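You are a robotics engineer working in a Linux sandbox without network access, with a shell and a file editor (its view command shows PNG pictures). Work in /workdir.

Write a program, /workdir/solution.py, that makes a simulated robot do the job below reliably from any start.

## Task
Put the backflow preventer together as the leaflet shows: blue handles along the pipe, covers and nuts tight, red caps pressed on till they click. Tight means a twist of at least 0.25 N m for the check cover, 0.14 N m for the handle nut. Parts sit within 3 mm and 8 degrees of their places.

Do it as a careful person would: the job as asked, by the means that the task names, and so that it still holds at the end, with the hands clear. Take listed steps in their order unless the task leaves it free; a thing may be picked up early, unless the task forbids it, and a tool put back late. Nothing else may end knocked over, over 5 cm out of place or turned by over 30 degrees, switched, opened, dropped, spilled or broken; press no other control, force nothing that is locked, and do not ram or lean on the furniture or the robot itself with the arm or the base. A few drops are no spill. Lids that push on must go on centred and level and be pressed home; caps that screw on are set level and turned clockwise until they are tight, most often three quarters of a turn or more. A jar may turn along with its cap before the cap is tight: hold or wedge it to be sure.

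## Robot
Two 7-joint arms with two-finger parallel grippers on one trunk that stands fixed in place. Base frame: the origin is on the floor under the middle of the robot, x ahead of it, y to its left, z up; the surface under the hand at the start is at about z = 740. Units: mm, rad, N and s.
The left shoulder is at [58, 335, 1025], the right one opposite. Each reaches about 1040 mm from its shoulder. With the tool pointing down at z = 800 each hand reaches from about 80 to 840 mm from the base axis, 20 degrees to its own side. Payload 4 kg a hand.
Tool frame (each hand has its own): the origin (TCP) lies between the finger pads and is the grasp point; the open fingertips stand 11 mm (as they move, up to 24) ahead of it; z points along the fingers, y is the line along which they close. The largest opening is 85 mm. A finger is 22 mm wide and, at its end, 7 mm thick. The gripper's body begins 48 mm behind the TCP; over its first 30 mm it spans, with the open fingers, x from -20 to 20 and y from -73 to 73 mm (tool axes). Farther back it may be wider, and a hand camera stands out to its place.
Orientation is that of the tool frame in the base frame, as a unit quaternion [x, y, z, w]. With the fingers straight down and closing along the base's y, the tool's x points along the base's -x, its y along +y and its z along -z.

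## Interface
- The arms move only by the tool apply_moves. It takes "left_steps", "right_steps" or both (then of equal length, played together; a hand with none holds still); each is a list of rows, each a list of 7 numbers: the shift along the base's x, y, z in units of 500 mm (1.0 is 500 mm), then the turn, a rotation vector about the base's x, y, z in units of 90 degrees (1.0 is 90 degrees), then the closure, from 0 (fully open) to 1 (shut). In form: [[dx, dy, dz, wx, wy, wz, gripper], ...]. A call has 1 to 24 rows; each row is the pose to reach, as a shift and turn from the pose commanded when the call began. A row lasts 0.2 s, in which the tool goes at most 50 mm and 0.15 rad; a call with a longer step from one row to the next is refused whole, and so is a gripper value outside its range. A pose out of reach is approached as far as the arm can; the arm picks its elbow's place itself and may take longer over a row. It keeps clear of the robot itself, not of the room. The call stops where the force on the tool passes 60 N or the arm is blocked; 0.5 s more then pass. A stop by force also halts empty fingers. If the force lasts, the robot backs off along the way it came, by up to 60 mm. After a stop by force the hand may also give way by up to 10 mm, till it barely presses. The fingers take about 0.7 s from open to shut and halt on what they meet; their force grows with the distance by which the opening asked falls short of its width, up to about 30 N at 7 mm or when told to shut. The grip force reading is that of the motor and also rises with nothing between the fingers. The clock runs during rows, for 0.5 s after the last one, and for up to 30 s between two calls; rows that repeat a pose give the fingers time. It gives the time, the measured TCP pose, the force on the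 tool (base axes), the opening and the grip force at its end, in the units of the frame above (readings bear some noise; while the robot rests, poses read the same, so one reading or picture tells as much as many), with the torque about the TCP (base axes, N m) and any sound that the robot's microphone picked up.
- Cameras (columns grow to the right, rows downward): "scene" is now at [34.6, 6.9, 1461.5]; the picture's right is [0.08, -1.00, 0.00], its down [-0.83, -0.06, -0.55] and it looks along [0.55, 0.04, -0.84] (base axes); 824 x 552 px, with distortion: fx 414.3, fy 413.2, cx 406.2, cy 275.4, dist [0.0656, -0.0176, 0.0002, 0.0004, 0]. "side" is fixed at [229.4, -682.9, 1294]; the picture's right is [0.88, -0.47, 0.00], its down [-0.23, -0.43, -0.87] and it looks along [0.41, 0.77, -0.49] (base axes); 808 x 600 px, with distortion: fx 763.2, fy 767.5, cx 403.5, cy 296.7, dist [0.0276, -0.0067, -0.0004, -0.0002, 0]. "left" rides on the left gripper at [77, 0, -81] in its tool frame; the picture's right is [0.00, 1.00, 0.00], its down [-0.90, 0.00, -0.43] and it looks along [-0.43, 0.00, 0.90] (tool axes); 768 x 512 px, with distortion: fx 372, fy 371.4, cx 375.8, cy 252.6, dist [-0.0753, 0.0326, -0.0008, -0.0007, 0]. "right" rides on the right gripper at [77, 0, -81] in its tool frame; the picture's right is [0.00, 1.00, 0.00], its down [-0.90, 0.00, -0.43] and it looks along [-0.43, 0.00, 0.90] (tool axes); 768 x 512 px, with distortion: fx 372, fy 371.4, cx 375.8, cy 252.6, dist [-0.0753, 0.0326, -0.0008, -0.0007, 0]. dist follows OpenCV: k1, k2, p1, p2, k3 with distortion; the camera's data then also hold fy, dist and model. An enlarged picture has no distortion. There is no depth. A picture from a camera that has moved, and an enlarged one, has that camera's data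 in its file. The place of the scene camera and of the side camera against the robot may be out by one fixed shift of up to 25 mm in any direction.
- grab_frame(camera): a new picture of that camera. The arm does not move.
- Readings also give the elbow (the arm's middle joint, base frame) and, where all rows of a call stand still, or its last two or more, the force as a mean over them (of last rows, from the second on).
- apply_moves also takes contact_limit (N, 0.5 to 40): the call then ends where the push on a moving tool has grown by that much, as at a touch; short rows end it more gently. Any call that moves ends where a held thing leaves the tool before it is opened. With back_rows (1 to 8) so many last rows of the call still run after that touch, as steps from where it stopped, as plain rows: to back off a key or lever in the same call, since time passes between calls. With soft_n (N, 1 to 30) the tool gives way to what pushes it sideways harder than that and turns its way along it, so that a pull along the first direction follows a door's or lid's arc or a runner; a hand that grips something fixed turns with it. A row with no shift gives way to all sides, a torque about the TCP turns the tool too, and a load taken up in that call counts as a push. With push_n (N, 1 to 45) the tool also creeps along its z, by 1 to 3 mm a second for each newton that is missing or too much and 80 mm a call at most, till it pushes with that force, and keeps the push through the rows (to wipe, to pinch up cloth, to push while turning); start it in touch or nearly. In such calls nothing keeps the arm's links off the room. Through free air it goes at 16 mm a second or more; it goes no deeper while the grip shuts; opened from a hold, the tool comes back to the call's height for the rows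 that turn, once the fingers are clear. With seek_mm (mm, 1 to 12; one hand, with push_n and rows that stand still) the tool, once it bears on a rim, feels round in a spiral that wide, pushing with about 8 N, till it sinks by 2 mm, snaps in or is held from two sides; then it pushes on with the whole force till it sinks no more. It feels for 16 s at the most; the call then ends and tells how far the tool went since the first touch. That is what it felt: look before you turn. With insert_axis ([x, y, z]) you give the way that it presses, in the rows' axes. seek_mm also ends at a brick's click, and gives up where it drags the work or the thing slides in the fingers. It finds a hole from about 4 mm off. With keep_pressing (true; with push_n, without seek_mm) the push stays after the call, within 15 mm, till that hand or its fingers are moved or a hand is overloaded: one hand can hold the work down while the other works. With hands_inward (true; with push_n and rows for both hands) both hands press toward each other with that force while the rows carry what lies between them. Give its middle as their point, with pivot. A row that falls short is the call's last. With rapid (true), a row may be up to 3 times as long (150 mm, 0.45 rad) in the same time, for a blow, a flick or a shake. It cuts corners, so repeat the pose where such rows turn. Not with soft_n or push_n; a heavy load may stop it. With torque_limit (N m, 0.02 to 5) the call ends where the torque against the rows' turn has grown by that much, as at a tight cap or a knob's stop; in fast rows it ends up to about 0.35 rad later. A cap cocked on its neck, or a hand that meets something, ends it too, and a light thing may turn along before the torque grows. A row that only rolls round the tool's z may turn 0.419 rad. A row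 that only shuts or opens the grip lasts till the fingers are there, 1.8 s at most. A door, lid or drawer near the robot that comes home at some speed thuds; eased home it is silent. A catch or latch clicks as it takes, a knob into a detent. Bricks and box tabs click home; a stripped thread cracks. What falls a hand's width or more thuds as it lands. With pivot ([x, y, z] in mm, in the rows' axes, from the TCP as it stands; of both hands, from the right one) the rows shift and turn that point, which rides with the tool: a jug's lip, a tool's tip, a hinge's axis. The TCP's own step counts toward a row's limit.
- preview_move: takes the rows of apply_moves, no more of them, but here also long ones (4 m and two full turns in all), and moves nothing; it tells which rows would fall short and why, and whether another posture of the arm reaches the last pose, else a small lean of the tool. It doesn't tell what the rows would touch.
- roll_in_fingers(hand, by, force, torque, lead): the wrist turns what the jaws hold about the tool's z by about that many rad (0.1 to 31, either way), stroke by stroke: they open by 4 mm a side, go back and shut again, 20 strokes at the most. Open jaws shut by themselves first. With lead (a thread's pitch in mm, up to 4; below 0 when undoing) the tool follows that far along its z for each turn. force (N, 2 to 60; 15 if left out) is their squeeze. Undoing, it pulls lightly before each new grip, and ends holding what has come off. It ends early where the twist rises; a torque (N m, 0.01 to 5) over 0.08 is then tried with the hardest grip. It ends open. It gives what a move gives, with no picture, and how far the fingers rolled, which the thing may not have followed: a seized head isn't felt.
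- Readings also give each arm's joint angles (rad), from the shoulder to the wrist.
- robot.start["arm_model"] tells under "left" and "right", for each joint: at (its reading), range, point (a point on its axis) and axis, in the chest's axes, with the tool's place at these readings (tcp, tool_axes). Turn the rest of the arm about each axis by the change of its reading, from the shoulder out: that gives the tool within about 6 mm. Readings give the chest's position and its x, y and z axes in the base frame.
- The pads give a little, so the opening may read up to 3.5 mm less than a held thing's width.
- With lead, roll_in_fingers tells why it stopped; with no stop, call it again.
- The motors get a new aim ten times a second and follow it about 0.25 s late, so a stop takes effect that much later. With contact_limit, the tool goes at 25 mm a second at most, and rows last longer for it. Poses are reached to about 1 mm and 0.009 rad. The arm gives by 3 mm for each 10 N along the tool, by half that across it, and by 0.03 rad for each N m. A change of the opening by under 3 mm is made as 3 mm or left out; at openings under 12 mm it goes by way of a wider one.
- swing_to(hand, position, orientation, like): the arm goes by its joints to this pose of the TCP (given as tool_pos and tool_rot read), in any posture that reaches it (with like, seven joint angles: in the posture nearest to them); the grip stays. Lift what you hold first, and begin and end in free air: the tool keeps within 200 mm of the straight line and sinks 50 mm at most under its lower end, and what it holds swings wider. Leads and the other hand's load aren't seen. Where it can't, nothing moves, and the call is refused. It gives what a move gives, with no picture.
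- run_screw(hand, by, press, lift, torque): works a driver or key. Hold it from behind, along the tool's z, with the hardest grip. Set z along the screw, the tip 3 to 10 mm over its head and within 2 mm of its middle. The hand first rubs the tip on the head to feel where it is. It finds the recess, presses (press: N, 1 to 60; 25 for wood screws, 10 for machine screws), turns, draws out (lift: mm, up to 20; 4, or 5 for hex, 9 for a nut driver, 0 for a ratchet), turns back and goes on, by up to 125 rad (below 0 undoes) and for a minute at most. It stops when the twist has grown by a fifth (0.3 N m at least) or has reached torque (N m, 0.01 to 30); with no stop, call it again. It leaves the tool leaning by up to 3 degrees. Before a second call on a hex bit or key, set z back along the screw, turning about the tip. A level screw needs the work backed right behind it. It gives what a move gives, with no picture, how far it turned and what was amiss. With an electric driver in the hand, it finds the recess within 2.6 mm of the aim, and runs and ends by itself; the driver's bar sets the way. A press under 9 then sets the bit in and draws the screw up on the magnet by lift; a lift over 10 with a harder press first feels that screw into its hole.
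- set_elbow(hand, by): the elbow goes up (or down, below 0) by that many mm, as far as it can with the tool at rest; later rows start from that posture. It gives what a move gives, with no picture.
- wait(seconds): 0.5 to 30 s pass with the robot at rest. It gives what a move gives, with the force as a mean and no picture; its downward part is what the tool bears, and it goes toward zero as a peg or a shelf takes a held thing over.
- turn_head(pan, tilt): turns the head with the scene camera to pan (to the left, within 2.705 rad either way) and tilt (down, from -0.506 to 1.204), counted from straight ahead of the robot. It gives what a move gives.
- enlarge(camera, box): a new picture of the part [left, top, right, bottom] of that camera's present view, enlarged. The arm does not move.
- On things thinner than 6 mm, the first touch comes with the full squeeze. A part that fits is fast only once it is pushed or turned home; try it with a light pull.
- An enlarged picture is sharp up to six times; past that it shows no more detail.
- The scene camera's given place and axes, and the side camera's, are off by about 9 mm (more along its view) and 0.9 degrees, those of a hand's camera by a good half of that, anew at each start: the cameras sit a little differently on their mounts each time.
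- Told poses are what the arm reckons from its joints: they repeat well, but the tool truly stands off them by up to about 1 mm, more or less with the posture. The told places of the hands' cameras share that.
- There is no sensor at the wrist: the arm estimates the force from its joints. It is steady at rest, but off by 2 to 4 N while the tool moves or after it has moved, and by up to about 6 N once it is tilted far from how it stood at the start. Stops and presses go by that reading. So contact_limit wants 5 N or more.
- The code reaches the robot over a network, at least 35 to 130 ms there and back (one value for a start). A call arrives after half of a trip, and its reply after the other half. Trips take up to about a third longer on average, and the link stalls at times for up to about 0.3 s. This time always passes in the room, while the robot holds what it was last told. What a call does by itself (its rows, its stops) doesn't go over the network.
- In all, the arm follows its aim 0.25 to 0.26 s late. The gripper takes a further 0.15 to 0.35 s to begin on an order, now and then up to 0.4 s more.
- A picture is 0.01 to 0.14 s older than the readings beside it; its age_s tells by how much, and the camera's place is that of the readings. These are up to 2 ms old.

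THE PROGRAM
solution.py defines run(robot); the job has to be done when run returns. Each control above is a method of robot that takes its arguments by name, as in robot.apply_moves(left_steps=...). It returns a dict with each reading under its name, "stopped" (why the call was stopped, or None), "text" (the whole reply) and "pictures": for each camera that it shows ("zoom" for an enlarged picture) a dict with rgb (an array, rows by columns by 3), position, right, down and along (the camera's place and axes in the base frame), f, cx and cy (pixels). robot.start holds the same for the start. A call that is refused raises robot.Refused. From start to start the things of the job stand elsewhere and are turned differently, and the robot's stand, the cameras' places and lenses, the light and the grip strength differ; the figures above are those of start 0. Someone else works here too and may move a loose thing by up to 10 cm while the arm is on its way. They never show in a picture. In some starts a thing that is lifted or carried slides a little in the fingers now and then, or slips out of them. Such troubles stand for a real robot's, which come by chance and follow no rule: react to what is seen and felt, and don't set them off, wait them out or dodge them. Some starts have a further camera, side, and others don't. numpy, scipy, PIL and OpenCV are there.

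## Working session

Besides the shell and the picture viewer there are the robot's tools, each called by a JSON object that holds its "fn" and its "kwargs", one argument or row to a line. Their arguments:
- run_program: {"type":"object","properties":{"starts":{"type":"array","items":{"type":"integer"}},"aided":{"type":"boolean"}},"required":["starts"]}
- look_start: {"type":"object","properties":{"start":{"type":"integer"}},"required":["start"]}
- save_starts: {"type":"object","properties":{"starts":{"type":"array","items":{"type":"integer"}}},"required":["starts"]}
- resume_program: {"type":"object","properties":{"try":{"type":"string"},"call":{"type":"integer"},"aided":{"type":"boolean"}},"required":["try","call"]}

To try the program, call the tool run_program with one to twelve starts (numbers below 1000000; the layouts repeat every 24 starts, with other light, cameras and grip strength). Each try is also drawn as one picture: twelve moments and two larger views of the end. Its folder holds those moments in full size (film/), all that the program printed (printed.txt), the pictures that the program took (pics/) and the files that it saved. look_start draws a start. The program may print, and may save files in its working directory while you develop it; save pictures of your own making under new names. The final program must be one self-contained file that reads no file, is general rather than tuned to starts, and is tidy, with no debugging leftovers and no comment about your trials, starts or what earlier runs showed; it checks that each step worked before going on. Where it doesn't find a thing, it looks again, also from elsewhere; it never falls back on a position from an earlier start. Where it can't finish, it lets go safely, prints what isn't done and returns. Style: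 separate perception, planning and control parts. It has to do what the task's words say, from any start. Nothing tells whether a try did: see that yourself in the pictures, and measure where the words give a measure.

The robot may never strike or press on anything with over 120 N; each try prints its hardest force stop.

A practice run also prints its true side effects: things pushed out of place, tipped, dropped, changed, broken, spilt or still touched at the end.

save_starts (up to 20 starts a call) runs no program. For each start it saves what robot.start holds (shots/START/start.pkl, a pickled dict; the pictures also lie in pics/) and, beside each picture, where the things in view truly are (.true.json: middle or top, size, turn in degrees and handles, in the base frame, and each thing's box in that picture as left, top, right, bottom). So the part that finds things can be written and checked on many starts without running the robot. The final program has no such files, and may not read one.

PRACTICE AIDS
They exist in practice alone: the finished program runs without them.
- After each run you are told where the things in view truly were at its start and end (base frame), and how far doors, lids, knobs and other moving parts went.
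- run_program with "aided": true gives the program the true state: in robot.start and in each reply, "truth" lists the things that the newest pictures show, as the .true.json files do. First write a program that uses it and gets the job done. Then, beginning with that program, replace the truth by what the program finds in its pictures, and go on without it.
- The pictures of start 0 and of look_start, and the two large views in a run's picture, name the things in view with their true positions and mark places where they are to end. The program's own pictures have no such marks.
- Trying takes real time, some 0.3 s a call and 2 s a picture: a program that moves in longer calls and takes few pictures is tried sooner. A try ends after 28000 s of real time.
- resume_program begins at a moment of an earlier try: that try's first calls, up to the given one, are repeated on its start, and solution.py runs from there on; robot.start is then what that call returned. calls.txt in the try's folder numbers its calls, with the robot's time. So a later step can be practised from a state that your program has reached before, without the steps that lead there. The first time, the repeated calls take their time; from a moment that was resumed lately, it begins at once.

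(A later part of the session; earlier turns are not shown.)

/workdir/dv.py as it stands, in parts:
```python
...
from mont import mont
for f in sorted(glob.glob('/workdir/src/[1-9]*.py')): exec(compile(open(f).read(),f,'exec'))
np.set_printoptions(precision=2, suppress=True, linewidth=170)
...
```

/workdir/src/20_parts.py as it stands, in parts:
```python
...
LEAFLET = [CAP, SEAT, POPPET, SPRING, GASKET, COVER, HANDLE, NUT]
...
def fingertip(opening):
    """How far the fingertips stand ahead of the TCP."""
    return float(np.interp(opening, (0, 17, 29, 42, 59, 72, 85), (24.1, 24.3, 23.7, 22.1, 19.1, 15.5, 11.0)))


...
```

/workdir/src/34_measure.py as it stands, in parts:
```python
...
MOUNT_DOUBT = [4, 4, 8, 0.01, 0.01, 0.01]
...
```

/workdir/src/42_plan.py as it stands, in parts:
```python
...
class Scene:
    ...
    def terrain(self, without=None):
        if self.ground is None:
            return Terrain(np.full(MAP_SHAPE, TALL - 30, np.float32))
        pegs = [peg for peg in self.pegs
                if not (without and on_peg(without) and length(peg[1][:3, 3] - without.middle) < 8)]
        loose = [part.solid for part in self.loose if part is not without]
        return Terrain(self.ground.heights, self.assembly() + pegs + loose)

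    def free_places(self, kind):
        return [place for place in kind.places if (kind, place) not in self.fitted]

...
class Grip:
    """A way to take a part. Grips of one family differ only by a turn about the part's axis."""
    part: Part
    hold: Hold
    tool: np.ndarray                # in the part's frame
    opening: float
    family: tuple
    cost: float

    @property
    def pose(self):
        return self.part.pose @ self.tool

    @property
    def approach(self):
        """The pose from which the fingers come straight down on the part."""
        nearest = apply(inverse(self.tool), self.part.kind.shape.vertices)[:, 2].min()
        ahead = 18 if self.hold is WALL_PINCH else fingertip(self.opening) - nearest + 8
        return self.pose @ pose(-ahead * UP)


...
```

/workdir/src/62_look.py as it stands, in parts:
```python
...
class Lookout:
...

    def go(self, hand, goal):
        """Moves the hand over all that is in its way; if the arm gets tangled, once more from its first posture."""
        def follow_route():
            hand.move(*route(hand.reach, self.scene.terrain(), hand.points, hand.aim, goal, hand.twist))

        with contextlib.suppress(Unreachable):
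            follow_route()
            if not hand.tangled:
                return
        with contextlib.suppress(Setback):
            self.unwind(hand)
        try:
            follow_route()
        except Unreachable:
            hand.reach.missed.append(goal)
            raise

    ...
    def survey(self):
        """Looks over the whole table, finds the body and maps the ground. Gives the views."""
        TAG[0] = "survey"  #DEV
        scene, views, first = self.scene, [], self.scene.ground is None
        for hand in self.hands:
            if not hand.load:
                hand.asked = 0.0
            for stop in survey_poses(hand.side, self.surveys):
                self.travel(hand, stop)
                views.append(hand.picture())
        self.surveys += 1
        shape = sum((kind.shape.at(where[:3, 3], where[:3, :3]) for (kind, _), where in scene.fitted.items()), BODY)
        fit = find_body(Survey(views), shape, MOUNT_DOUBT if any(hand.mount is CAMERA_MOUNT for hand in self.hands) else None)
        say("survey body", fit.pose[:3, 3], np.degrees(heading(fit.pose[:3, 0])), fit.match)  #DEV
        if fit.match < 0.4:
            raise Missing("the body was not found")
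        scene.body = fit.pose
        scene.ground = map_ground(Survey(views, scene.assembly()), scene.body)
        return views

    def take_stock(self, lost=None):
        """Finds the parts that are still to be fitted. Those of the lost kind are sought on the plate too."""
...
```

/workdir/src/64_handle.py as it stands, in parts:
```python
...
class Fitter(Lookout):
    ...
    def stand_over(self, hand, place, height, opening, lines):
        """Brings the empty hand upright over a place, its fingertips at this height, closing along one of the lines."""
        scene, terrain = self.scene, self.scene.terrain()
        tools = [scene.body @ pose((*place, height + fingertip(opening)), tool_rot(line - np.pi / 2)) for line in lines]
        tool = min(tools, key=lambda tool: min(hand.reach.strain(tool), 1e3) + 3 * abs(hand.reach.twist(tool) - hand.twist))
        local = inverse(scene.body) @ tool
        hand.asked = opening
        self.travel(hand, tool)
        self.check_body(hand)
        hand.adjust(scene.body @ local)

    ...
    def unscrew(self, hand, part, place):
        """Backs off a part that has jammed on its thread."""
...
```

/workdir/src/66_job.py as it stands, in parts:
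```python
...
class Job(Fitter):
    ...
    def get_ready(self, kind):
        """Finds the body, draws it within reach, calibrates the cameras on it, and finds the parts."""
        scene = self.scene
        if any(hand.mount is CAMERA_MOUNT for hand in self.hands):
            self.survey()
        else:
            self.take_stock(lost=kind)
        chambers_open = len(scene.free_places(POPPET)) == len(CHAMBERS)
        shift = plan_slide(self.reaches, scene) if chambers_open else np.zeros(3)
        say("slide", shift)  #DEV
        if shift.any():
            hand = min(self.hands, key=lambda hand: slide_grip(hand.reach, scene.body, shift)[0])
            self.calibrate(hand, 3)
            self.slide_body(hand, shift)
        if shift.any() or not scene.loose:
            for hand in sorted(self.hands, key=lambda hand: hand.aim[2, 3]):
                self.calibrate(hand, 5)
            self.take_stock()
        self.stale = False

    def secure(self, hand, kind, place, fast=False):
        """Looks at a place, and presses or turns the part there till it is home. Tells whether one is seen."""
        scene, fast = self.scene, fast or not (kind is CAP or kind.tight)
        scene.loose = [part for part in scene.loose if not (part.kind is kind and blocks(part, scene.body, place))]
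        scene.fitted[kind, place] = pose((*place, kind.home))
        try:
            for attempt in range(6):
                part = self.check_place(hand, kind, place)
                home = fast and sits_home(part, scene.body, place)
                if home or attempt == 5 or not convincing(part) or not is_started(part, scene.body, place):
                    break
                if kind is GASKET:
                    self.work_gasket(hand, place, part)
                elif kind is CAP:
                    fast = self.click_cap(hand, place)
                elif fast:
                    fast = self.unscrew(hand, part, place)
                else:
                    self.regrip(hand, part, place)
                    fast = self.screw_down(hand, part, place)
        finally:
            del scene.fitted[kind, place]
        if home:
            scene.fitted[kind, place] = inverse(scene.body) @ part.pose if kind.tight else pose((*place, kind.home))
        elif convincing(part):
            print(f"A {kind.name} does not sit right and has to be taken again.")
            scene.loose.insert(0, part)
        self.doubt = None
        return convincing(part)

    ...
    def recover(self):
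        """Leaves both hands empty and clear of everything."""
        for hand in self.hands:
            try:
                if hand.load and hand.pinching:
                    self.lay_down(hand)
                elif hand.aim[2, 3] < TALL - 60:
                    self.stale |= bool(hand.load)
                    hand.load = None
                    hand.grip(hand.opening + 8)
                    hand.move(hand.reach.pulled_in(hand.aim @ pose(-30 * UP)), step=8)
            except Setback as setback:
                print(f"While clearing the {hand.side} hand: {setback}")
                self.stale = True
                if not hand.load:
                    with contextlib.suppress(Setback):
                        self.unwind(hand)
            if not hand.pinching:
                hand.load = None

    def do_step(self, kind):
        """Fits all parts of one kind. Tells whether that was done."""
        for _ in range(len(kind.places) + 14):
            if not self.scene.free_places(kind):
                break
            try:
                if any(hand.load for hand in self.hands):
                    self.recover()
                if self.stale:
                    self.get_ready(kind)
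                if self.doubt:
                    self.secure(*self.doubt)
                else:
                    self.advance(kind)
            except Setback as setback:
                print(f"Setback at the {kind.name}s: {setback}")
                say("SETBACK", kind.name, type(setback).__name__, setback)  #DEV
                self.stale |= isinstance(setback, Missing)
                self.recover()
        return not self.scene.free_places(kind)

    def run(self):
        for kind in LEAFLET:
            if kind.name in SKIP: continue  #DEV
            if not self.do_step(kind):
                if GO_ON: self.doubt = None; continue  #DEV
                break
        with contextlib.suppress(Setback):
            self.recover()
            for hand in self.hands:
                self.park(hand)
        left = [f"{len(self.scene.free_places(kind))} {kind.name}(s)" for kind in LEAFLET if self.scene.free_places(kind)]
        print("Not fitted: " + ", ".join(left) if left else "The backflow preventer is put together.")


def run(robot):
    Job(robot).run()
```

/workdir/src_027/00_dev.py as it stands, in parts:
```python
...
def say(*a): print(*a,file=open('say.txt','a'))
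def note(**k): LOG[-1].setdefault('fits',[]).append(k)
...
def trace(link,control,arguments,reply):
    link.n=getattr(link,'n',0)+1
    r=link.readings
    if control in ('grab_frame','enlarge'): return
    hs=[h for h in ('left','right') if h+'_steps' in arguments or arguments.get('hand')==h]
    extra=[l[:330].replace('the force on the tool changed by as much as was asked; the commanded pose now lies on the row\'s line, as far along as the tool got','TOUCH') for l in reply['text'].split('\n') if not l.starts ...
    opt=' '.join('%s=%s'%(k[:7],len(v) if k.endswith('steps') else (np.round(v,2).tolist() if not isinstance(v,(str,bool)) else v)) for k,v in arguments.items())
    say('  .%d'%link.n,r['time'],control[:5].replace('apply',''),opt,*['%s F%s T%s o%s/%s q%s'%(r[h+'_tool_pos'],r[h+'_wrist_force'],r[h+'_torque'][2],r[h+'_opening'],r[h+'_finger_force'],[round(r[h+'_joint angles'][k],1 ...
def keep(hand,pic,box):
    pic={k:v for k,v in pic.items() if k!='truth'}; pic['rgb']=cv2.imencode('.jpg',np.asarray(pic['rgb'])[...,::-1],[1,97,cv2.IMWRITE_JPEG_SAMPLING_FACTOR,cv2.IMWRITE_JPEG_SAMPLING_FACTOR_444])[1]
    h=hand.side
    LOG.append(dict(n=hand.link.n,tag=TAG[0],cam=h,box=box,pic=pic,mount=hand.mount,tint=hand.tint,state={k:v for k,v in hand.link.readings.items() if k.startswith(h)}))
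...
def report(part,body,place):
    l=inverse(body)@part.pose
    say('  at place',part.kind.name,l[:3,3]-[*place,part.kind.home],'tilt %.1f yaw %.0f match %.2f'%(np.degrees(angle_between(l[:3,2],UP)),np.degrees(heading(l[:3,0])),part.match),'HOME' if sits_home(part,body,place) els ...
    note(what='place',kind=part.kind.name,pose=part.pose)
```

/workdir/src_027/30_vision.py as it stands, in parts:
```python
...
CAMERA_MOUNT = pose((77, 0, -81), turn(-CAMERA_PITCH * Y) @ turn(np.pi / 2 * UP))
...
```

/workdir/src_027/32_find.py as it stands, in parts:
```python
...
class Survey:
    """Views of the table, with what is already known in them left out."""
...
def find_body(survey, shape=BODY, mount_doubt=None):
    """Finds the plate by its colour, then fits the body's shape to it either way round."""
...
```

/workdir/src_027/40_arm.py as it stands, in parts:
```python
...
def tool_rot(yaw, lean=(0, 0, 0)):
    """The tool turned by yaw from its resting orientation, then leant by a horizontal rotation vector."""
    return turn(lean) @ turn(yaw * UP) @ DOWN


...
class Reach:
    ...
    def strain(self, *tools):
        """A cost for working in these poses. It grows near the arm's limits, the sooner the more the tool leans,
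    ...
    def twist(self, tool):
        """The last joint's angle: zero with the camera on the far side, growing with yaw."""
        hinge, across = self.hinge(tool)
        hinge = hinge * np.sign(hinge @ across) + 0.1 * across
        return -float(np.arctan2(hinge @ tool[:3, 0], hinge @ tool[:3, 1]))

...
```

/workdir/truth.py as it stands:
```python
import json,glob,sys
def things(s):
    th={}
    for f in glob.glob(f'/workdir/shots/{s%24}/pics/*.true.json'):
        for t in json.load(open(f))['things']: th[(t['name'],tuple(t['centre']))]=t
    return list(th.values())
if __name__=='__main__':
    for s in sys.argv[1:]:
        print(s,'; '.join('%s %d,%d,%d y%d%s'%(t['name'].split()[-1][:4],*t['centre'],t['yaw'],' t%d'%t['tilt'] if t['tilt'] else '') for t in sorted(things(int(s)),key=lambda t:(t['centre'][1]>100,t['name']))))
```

```bash
cd /workdir && cat src/32_find.py
```

```text
# ======================================================================================
# Perception: maps of the table, and finding the body and the parts
# ======================================================================================

CELL, MAP_CORNER, MAP_SHAPE = 2.0, np.array([180.0, -680.0]), (420, 760)


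def cells(points):
    """The map's row and column under each point."""
    index = np.clip(np.rint((points[..., :2] - MAP_CORNER) / CELL), 0, np.array(MAP_SHAPE) - 1).astype(np.intp)
    return index[..., 0], index[..., 1]


def cell_points(rows, columns, height):
    return np.stack([MAP_CORNER[0] + CELL * rows, MAP_CORNER[1] + CELL * columns, height + 0 * rows], -1)


def disc(radius):
    return cv2.getStructuringElement(cv2.MORPH_ELLIPSE, (2 * round(radius / CELL) + 1,) * 2)


def map_to_picture(view, height):
    """The homography from the map, at this height, to the view's pixels."""
    plane = np.array([[0, CELL, MAP_CORNER[0]], [CELL, 0, MAP_CORNER[1]], [0, 0, height], [0, 0, 1]])
    return np.c_[np.diag([*view.focal, 1])[:, :2], [*view.centre, 1]] @ inverse(view.pose)[:3] @ plane


def from_above(view, image, height):
    """An image of the view laid onto the map, as if all in it were at this height."""
    return cv2.warpPerspective(image, map_to_picture(view, height), MAP_SHAPE[::-1],
                               flags=cv2.INTER_LINEAR | cv2.WARP_INVERSE_MAP)


class Survey:
    """Views of the table, with what is already known in them left out."""

    def __init__(self, views, known=()):
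        self.views, self.known, self.clear = views, list(known), [view.clear_of(known) for view in views]

    def leave_out(self, solids):
        self.known += solids
        self.clear = [clear * view.clear_of(solids) for view, clear in zip(self.views, self.clear)]

    def confine(self, area):
        """Leaves out what does not stand against this area of the table."""
        for view, clear in zip(self.views, self.clear):
            clear *= cv2.warpPerspective(np.uint8(area), map_to_picture(view, TABLE), tuple(map(int, view.size)))

    def showing(self, point, count):
        """The nearest views that show the point and what is round it."""
        around = point + 15 * np.array([X, Y, -X, -Y])
        views = [view for view, clear in zip(self.views, self.clear) if view.shows(around).all()
                 and clear[tuple(np.int32(view.project(around).T[::-1]))].any()]
        return sorted(views, key=lambda view: length(view.eye - point))[:count]

    def images(self, *names):
        return [clear * np.minimum(sum(likeness(name, *view.colours) for name in names), 1)
                for view, clear in zip(self.views, self.clear)]

    def laid(self, images, height):
        return np.array([from_above(view, image, height) for view, image in zip(self.views, images)])

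    def agreed(self, images, height):
        """The mean of the images over the views that show each cell at this height."""
        return self.laid(images, height).sum(0) / (self.laid(self.clear, height).sum(0) + 0.3)


def stamp(heights, shape, where):
    """Raises a map of heights to a solid's upper faces."""
    points = apply(where, shape.vertices)
    faces = shape.faces[shape.normals @ where[2, :3] > 0.01]
    tops, layer = points[faces, 2].max(1), np.zeros_like(heights)
    corners = np.rint((points[:, 1::-1] - MAP_CORNER[::-1]) / CELL).astype(np.int32)
    for k in np.argsort(tops):
        cv2.fillConvexPoly(layer, corners[faces[k]], float(tops[k]))
    np.maximum(heights, layer, out=heights)


@dataclass
class Ground:
    """The fixed things: the heights of table, boards and whatever is large; where the table is, and where bare."""
    heights: np.ndarray
    top: np.ndarray
    bare: np.ndarray


def hull(points):
    """The map of the convex hull of these (column, row) cells."""
    return cv2.fillConvexPoly(np.zeros(MAP_SHAPE, np.uint8), cv2.convexHull(np.int32(points)), 1) > 0


def opened(image, radius):
    """The map without what is narrower than a disc of this radius."""
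    return cv2.morphologyEx(np.float32(image), cv2.MORPH_OPEN, disc(radius))


def closed(image, radius):
    """The map without the gaps that are narrower than a disc of this radius."""
    return cv2.morphologyEx(np.float32(image), cv2.MORPH_CLOSE, disc(radius))


def depth_in(area):
    """For each cell, how far it lies inside the area."""
    return cv2.distanceTransform(np.uint8(area), cv2.DIST_L2, 5) * CELL


def map_ground(survey, body):
    """A cell is as high as the lowest point over it through which table, board or cloth was seen.
    What is taller than the cloth is the leaflet, which leans away from the robot."""
    table, plate = survey.images("table"), np.zeros(MAP_SHAPE, np.float32)
    stamp(plate, block((-172, -72, 0), (172, 72, 1)), body)
    green = opened(survey.agreed(table, TABLE) > 0.5, 8) > 0
    corners = np.argwhere(green)[:, ::-1]
    top, room = hull(corners), hull(np.vstack([corners, corners * (1, 0)]))
    wood = opened((survey.agreed(survey.images("wood"), BOARD) > 0.5) & top & (plate == 0), 8)
    patches, _ = ndimage.label(opened(closed(wood, 14), 36))
    boards = np.zeros(MAP_SHAPE, bool)
    for patch in np.flatnonzero(np.bincount(patches.ravel()) * CELL ** 2 > 8000)[1:]:
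        boards |= hull(np.rint(cv2.boxPoints(cv2.minAreaRect(np.float32(np.argwhere(patches == patch)[:, ::-1])))))
    cloth = cv2.dilate(opened(survey.agreed(survey.images("cap"), CLOTH - 30) > 0.4, 15), disc(30)) > 0
    lowest = np.float32(np.select([boards | (plate > 0) | ~top, cloth], [TABLE, CLOTH], TALL))
    bare, beside = np.zeros(MAP_SHAPE, bool), cv2.dilate(np.uint8(green), disc(30)) & top
    for view, seen in zip(survey.views, survey.laid(table, TABLE) * beside > 0.8):
        bare |= seen
        eye = (view.eye[1::-1] - MAP_CORNER[::-1]) / CELL
        for height in np.arange(TABLE, min(TALL, view.eye[2] - 50), 15):
            shrink = (view.eye[2] - height) / (view.eye[2] - TABLE)
            through = cv2.warpAffine(np.uint8(seen & green | boards), np.c_[shrink * np.eye(2), (1 - shrink) * eye],
                                     MAP_SHAPE[::-1]) > 0
            lowest[through] = np.minimum(lowest[through], height)
    lowest[bare] = TABLE
    large = np.minimum(lowest, cv2.dilate(opened(closed(lowest, 4), 40), disc(20)))
    ramp = 2 * CELL * np.arange(MAP_SHAPE[0])[:, None]
    large = np.where(large > CLOTH + 40, np.minimum.accumulate(large - ramp) + ramp, large)
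    return Ground(np.float32(np.select([~room, boards], [TALL, BOARD], large)), top, bare & ~boards)


def find_body(survey, shape=BODY, mount_doubt=None):
    """Finds the plate by its colour, then fits the body's shape to it either way round."""
    plate = survey.agreed(survey.images("plate"), TABLE + 10)[::2, ::2]
    offsets = np.moveaxis(np.mgrid[-48:49, -48:49], 0, -1) * 2 * CELL
    guesses = []
    for yaw in np.radians(np.arange(0, 180, 3)):
        along, across = np.abs(offsets @ level(yaw)[:2]), np.abs(offsets @ level(yaw + np.pi / 2)[:2])
        inside = (along < 160) & (across < 60)
        score = cv2.filter2D(plate, -1, np.float32(inside) * 2 - ((along < 176) & (across < 76)),
                             borderType=cv2.BORDER_CONSTANT)
        guesses.append((score.max(), yaw, np.unravel_index(score.argmax(), score.shape)))
    _, yaw, (row, column) = max(guesses)
    middle = cell_points(2 * row, 2 * column, TABLE)
    views = survey.showing(middle, 3)
    return max((fit_shape(shape, pose(middle, turn(a * UP)), views, [10, 10, 0.1, 1e-3, 1e-3, 0.08], [12, 8, 5, 3, 2],
                          stance=STANCE_ERROR if mount_doubt is None else 3.0, mount_doubt=mount_doubt)
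                for a in (yaw, yaw + np.pi)), key=lambda fit: fit.match)


def colour_patches(kind, survey, area):
    """The points of the area at which the views agree best on a patch of the part's colour and size."""
    images, size = survey.images(kind.name), np.hypot(*kind.shape.vertices[:, :2].T).max()
    heights, scores = TABLE + kind.middle[2] + np.arange(0, 21, 5), []
    for height in heights:
        colour = survey.agreed(images, height) ** 1.5
        scores.append(cv2.filter2D(colour - opened(colour, size + 4), -1, disc(size) / disc(size).sum()))
    best = np.max(scores, 0) * area
    while best.max() > 0.04:
        row, column = np.unravel_index(best.argmax(), MAP_SHAPE)
        yield cell_points(row, column, heights[np.argmax([score[row, column] for score in scores])])
        cv2.circle(best, (int(column), int(row)), round(1.4 * kind.radius / CELL), 0, -1)


SIGHT_LINES = sphere(np.radians(12))


@lru_cache(None)
def templates(kind):
    """The attitudes in which a part is sought; and, for each line of sight, points of its outline,
    their directions, and points of its surface, all about its middle."""
    axes = [axis for axis in sphere(np.radians(15)) if axis[2] > -1e-6 or not kind.two_way]
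    spins = np.arange(0, kind.spin - 1e-6, np.radians(15)) if kind.spin else [0.0]
    attitudes = np.array([swing(UP, axis) @ turn(spin * UP) for axis in axes for spin in spins])
    shape, looks = kind.shape.at(-kind.middle), []
    for eye in SIGHT_LINES * 250:
        edge, share = shape.outline(eye, kind.radius / 250 / 12)
        chosen = np.linspace(0, len(edge), 64, False).astype(int)
        looks.append((*shape.on_edges(edge[chosen], share[chosen]), shape.surface(eye, 24)))
    return (attitudes, *map(np.array, zip(*looks)))


def template_scores(kind, view, near, offsets, pixel):
    """How well the view bears out the part in each attitude, with its middle at each offset from near."""
    attitudes, *looks = templates(kind)
    distance = length(view.eye - near)
    frame = swing(view.pose[:3, 2], near - view.eye) @ view.pose[:3, :3]

    def flat(points):
        local = points @ frame
        return local[..., :2] * distance / (distance + local[..., 2:]) / pixel

    shifts = np.rint(flat(offsets)).astype(int)
    play = np.abs(shifts).max()
    half = play + int(1.15 * kind.radius / pixel) + 2
    grid = np.moveaxis(np.mgrid[-half:half + 1, -half:half + 1], 0, -1)
    where = view.project(near + grid * pixel @ frame[:, :2].T).astype(np.float32)
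    depth = int(np.clip(np.log2(1.3 * pixel * view.scale(near)), 0, 3))
    patch = cv2.remap(view.layer(depth), where / 2 ** depth, None, cv2.INTER_LINEAR)
    slopes = np.gradient(patch, axis=(0, 1))
    tensor = ((slopes[0] + 1j * slopes[1]) ** 2).sum(2)
    channels = [abs(tensor) / (abs(tensor) + 120) * np.cos(np.angle(tensor) / 2 - k * np.pi / 8) ** 6 for k in range(8)]
    channels.append(likeness(kind.name, *(cv2.remap(tint, where, None, cv2.INTER_LINEAR) for tint in view.colours)))
    shown = view.shows((near + grid * pixel @ frame[:, :2].T).reshape(-1, 3)).reshape(grid.shape[:2])
    windows = np.lib.stride_tricks.sliding_window_view(np.float32(np.where(shown, channels, 0.3)),
                                                       (2 * play + 1,) * 2, (1, 2))
    line = np.argmax((view.eye - near) @ attitudes @ SIGHT_LINES.T, 1)
    outline, along, surface = (look[line] @ attitudes.transpose(0, 2, 1) for look in looks)
    along = along @ frame
    channel = np.rint(np.arctan2(-along[..., 0], along[..., 1]) / (np.pi / 8)).astype(int) % 8
    total = 0
    for points, channel, weight in ((outline, channel, 1.0), (surface, np.full(surface.shape[:2], 8), 0.5)):
        index = np.rint(flat(points)).astype(int) + half - play
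        total += weight * sum(windows[channel[:, k], index[:, k, 0], index[:, k, 1]]
                              for k in range(points.shape[1])) / points.shape[1]
    return total[:, shifts[:, 0] + play, shifts[:, 1] + play]


def standing_out(part, views):
    """How much more of the part's colour the views show inside its outline than just outside."""
    gains = [0.0]
    for view in views:
        corners, rim = view.project(apply(part.pose, part.kind.shape.vertices)), 5 * view.scale(part.middle)
        low = np.int32(np.clip(corners.min(0) - rim, 0, view.size - 1))
        high = np.int32(np.clip(corners.max(0) + rim, low + 1, view.size))
        colour = likeness(part.kind.name, *(tint[low[1]:high[1], low[0]:high[0]] for tint in view.colours))
        outside = np.ones(colour.shape, np.uint8)
        for face in np.int32(np.rint(corners - low))[part.kind.shape.faces]:
            cv2.fillConvexPoly(outside, face, 0)
        away = cv2.distanceTransform(outside, cv2.DIST_L2, 3) / rim
        inner, outer = colour[away == 0], colour[(away > 0.25) & (away < 1)]
        if len(inner) and len(outer):
            gains.append(inner.mean() - outer.mean())
    return max(float(np.sum(gains)) / (len(views) + 0.3), 0.0)


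def recognise(kind, views, near, within, hiders=()):
    """The pose, with its middle within so many mm of near, in which the part explains the views best."""
    pixel = max(kind.radius / 16, 0.7)
    steps = np.arange(-round(within / pixel), round(within / pixel) + 1) * pixel
    offsets = np.array(list(itertools.product(steps, steps, steps[::2])))
    attitudes = templates(kind)[0]
    scores = sum(template_scores(kind, view, near, offsets, pixel) for view in views)
    lowest = (attitudes[:, 2] @ (kind.shape.vertices - kind.middle).T).min(1)
    scores[lowest[:, None] + offsets[:, 2] + near[2] < TABLE - 3] = 0
    best, axes = scores.max(1), attitudes[:, :, 2]
    chosen = [np.argmax(best * (axes[:, 2] > 0.999))]
    for _ in range(5):
        chosen.append(np.argmax(best))
        alike = axes @ axes[chosen[-1]]
        best = best * ((np.abs(alike) if kind.two_way else alike) < 0.93)
    finest = 2.5 / max(view.scale(near) for view in views)
    found = []
    for rank, k in enumerate(chosen):
        guess = pose(near + offsets[scores[k].argmax()], attitudes[k])
        lean = 0.15 if rank else 1e-3
        fit = fit_shape(kind.shape.at(-kind.middle), guess, views, [3, 3, 3, lean, lean, 0.15],
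                        np.geomspace(2.5 * pixel, min(finest, pixel), 5), hiders)
        part = Part(kind, fit.pose @ pose(-kind.middle), fit.match)
        found.append(((fit.match - 0.15) * fit.outline ** 0.5 * (0.3 + standing_out(part, views))
                      * (1.0 if rank else 1.08), rank, part))
    return max(found)[2]


def candidates(kind, survey, area, count):
    """What may be parts of this kind in an area of the map, each with its rating."""
    rated = []
    for point in itertools.islice(colour_patches(kind, survey, area), count):
        views = survey.showing(point, 4)
        if views:
            part = recognise(kind, views, point, 10, survey.known[:1])
            rated.append((part.match * (0.3 + standing_out(part, views)), part))
    return rated


def strays(kind, views, assembly):
    """What may be parts of this kind that have fallen onto the plate."""
    body, area = assembly[0][1], np.zeros(MAP_SHAPE, np.float32)
    stamp(area, block((-166, -66, 0), (166, 66, 1)), body)
    return candidates(kind, Survey(views, [(FITTINGS, body), *assembly[1:]]), area > 0, 6)


def find_parts(survey, ground, wanted, dismissed, others=()):
    """The likeliest so many parts of each kind, among those in the survey and these other candidates.

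    Kinds that are easily told come first and are then left out. A part comes later where a closer look
    has found none before."""
    def rank(rating, part):
        return -rating * 0.5 ** sum(old.kind is part.kind and length(old.middle - part.middle) < 15
                                    for old in dismissed)

    tall = (ground.heights > BOARD) & (cv2.dilate(ground.heights, disc(80)) > CLOTH + 40)
    survey.confine(cv2.erode(np.uint8(ground.top), disc(6)))
    area = cv2.erode(np.uint8(ground.top), disc(40), borderValue=0) & cv2.erode(np.uint8(~tall), disc(12))
    parts = []
    for kind in (COVER, HANDLE, POPPET, CAP, SEAT, GASKET, SPRING, NUT):
        rated = candidates(kind, survey, area, wanted[kind] and wanted[kind] + 6)
        chosen = []
        for rating, part in sorted(rated + [pair for pair in others if pair[1].kind is kind], key=lambda p: rank(*p)):
            part.rating = rating  #DEV
            if rating > 0.22 and all(length((other.middle - part.middle)[:2]) > 12 for other in chosen):
                chosen.append(part)
        find_parts.extra[kind] = chosen[wanted[kind]:]  #DEV
        parts += chosen[:wanted[kind]]
        survey.leave_out([part.solid for part in chosen[:wanted[kind]]])
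    return parts
find_parts.extra = {}  #DEV
```

```bash
cd /workdir && cat > final.py <<'E'
import glob,re,ast
t=''.join(open(f).read() for f in sorted(glob.glob('/workdir/src/[1-9]*.py')))
t=''.join(l for l in t.splitlines(True) if '#DEV' not in l)
open('/workdir/final_solution.py','w').write(t)
for k,l in enumerate(t.split('\n')):
    if len(l)>120: print('long',k+1,l.strip()[:110])
tree=ast.parse(t)
names={n.name for n in ast.walk(tree) if isinstance(n,(ast.FunctionDef,ast.ClassDef))}|{x.id for n in tree.body if isinstance(n,ast.Assign) for g in n.targets for x in ast.walk(g) if isinstance(x,ast.Name)}
for n in sorted(names):
    if len(re.findall(r'\b%s\b'%n,t))<2 and not n.startswith('__'): print('unused',n)
for w in ('say(','note(','TAG','SKIP','GO_ON','keep(','trace(','report(','time.','open('):
    if w in t: print('leftover',w)
print(len(t.split('\n')),'lines')
E
python3 final.py; python3 -m pyflakes --version; python3 truth.py 1 | head -5
```

```text
long 1712 fit = find_body(Survey(views), shape, MOUNT_DOUBT if any(hand.mount is CAMERA_MOUNT for hand in self.hands) el
long 1945 tool = min(tools, key=lambda tool: min(hand.reach.strain(tool), 1e3) + 3 * abs(hand.reach.twist(tool) - hand.t
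long 2172 left = [f"{len(self.scene.free_places(kind))} {kind.name}(s)" for kind in LEAFLET if self.scene.free_places(ki
2178 lines
1 prev 551,56,785 y-20; cove 615,-275,769 y-90; popp 545,-270,776 y-90; seat 545,-200,765 y-90; spri 335,-210,756 y142; gask 615,-200,761 y-90; nut 680,-350,761 y-90; hand 730,-177,755 y100; cove 622,362,768 y-91; popp 580,430,772 y-175; seat 396,406,755 y119; spri 394,234,756 y176; gask 621,287,761 y-91; nut 689,435,760 y-91; hand 624,437,754 y-91; cap 707,480,757 y-104
python3.13: No module named pyflakes
```

```bash
cd /workdir && python3 - <<'E'
def sub(f,a,b,n=1):
    t=open(f).read(); assert t.count(a)>=1,(f,a); open(f,'w').write(t.replace(a,b) if n==0 else t.replace(a,b,n))
L='src/62_look.py'; H='src/64_handle.py'; J='src/66_job.py'
sub(L,'''        fit = find_body(Survey(views), shape, MOUNT_DOUBT if any(hand.mount is CAMERA_MOUNT for hand in self.hands) else None)
''','''        fit = find_body(Survey(views), shape, None if self.calibrated else MOUNT_DOUBT)
''')
sub(L,'''    def go(self, hand, goal):''','''    @property
    def calibrated(self):
        return all(hand.mount is not CAMERA_MOUNT for hand in self.hands)

    def go(self, hand, goal):''')
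sub(L,"scene, views, first = self.scene, [], self.scene.ground is None","scene, views = self.scene, []")
sub(J,'''        if any(hand.mount is CAMERA_MOUNT for hand in self.hands):
            self.survey()
        else:
            self.take_stock(lost=kind)
''','''        if self.calibrated:
            self.take_stock(lost=kind)
        else:
            self.survey()
''')
sub(H,'''        scene, terrain = self.scene, self.scene.terrain()
        tools = [scene.body @ pose((*place, height + fingertip(opening)), tool_rot(line - np.pi / 2)) for line in lines]
        tool = min(tools, key=lambda tool: min(hand.reach.strain(tool), 1e3) + 3 * abs(hand.reach.twist(tool) - hand.twist))
''','''        scene, reach = self.scene, hand.reach
        tools = [scene.body @ pose((*place, height + fingertip(opening)), tool_rot(line - np.pi / 2)) for line in lines]
        tool = min(tools, key=lambda tool: min(reach.strain(tool), 1e3) + 3 * abs(reach.twist(tool) - hand.twist))
''')
sub(J,'''        left = [f"{len(self.scene.free_places(kind))} {kind.name}(s)" for kind in LEAFLET if self.scene.free_places(kind)]
''','''        counts = {kind.name: len(self.scene.free_places(kind)) for kind in LEAFLET}
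        left = [f"{count} {name}(s)" for name, count in counts.items() if count]
''')
sub(J,'''                    fast = self.unscrew(hand, part, place)
''','''                    self.unscrew(hand, part, place)
                    fast = False
''')
sub(J,'''            except Setback as setback:
                print(f"Setback at the {kind.name}s: {setback}")
''','''            except (Setback, ValueError, cv2.error) as setback:
                print(f"Setback at the {kind.name}s: {setback}")
                if not isinstance(setback, Setback): import traceback; say(traceback.format_exc())  #DEV
''')
sub(J,'''                self.stale |= isinstance(setback, Missing)
''','''                self.stale |= isinstance(setback, Missing) or not isinstance(setback, Setback)
''')
E
python3 - <<'E'
import ast,glob
# unused locals
t=open('/workdir/final_solution.py').read()
import subprocess; subprocess.run(['python3','/workdir/final.py'])
t=open('/workdir/final_solution.py').read()
for fn in ast.walk(ast.parse(t)):
    if isinstance(fn,ast.FunctionDef):
        st={n.id for n in ast.walk(fn) if isinstance(n,ast.Name) and isinstance(n.ctx,ast.Store)}|{a.arg for a in fn.args.args}
        ld={n.id for n in ast.walk(fn) if isinstance(n,ast.Name) and isinstance(n.ctx,ast.Load)}
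        u=st-ld-{'_','self'}
        if u: print(fn.name,u)
E
cd /workdir; ./mk.sh devrun.py; cat brief.sh
```

```text
2184 lines
confine {'clear'}
#!/bin/bash
# one line a part
grep "=====\|lowered\|eased\|rolled [0-9]\|at place\|SETBACK\|pressed\|cap top\|^plan\|Traceback\|Error" runs/$1/say.txt | grep -v "^  \." | sed 's/=====/\n=/; s/lowered short/ls/; s/at place [a-z]*/@/; s/match//; s/ yaw [-0-9]*//; s/^plan (0, [^)]*) w [0-9.]* cost [0-9.]* lean 0 -> ([^)]*) cost [0-9.]* drop 0.0 lean 0//; s/rolled/r/; s/height/h/; s/  */ /g' | tr '\n' ' ' | sed 's/ = /\n/g' | cut -c1-${2:-400}; echo
```

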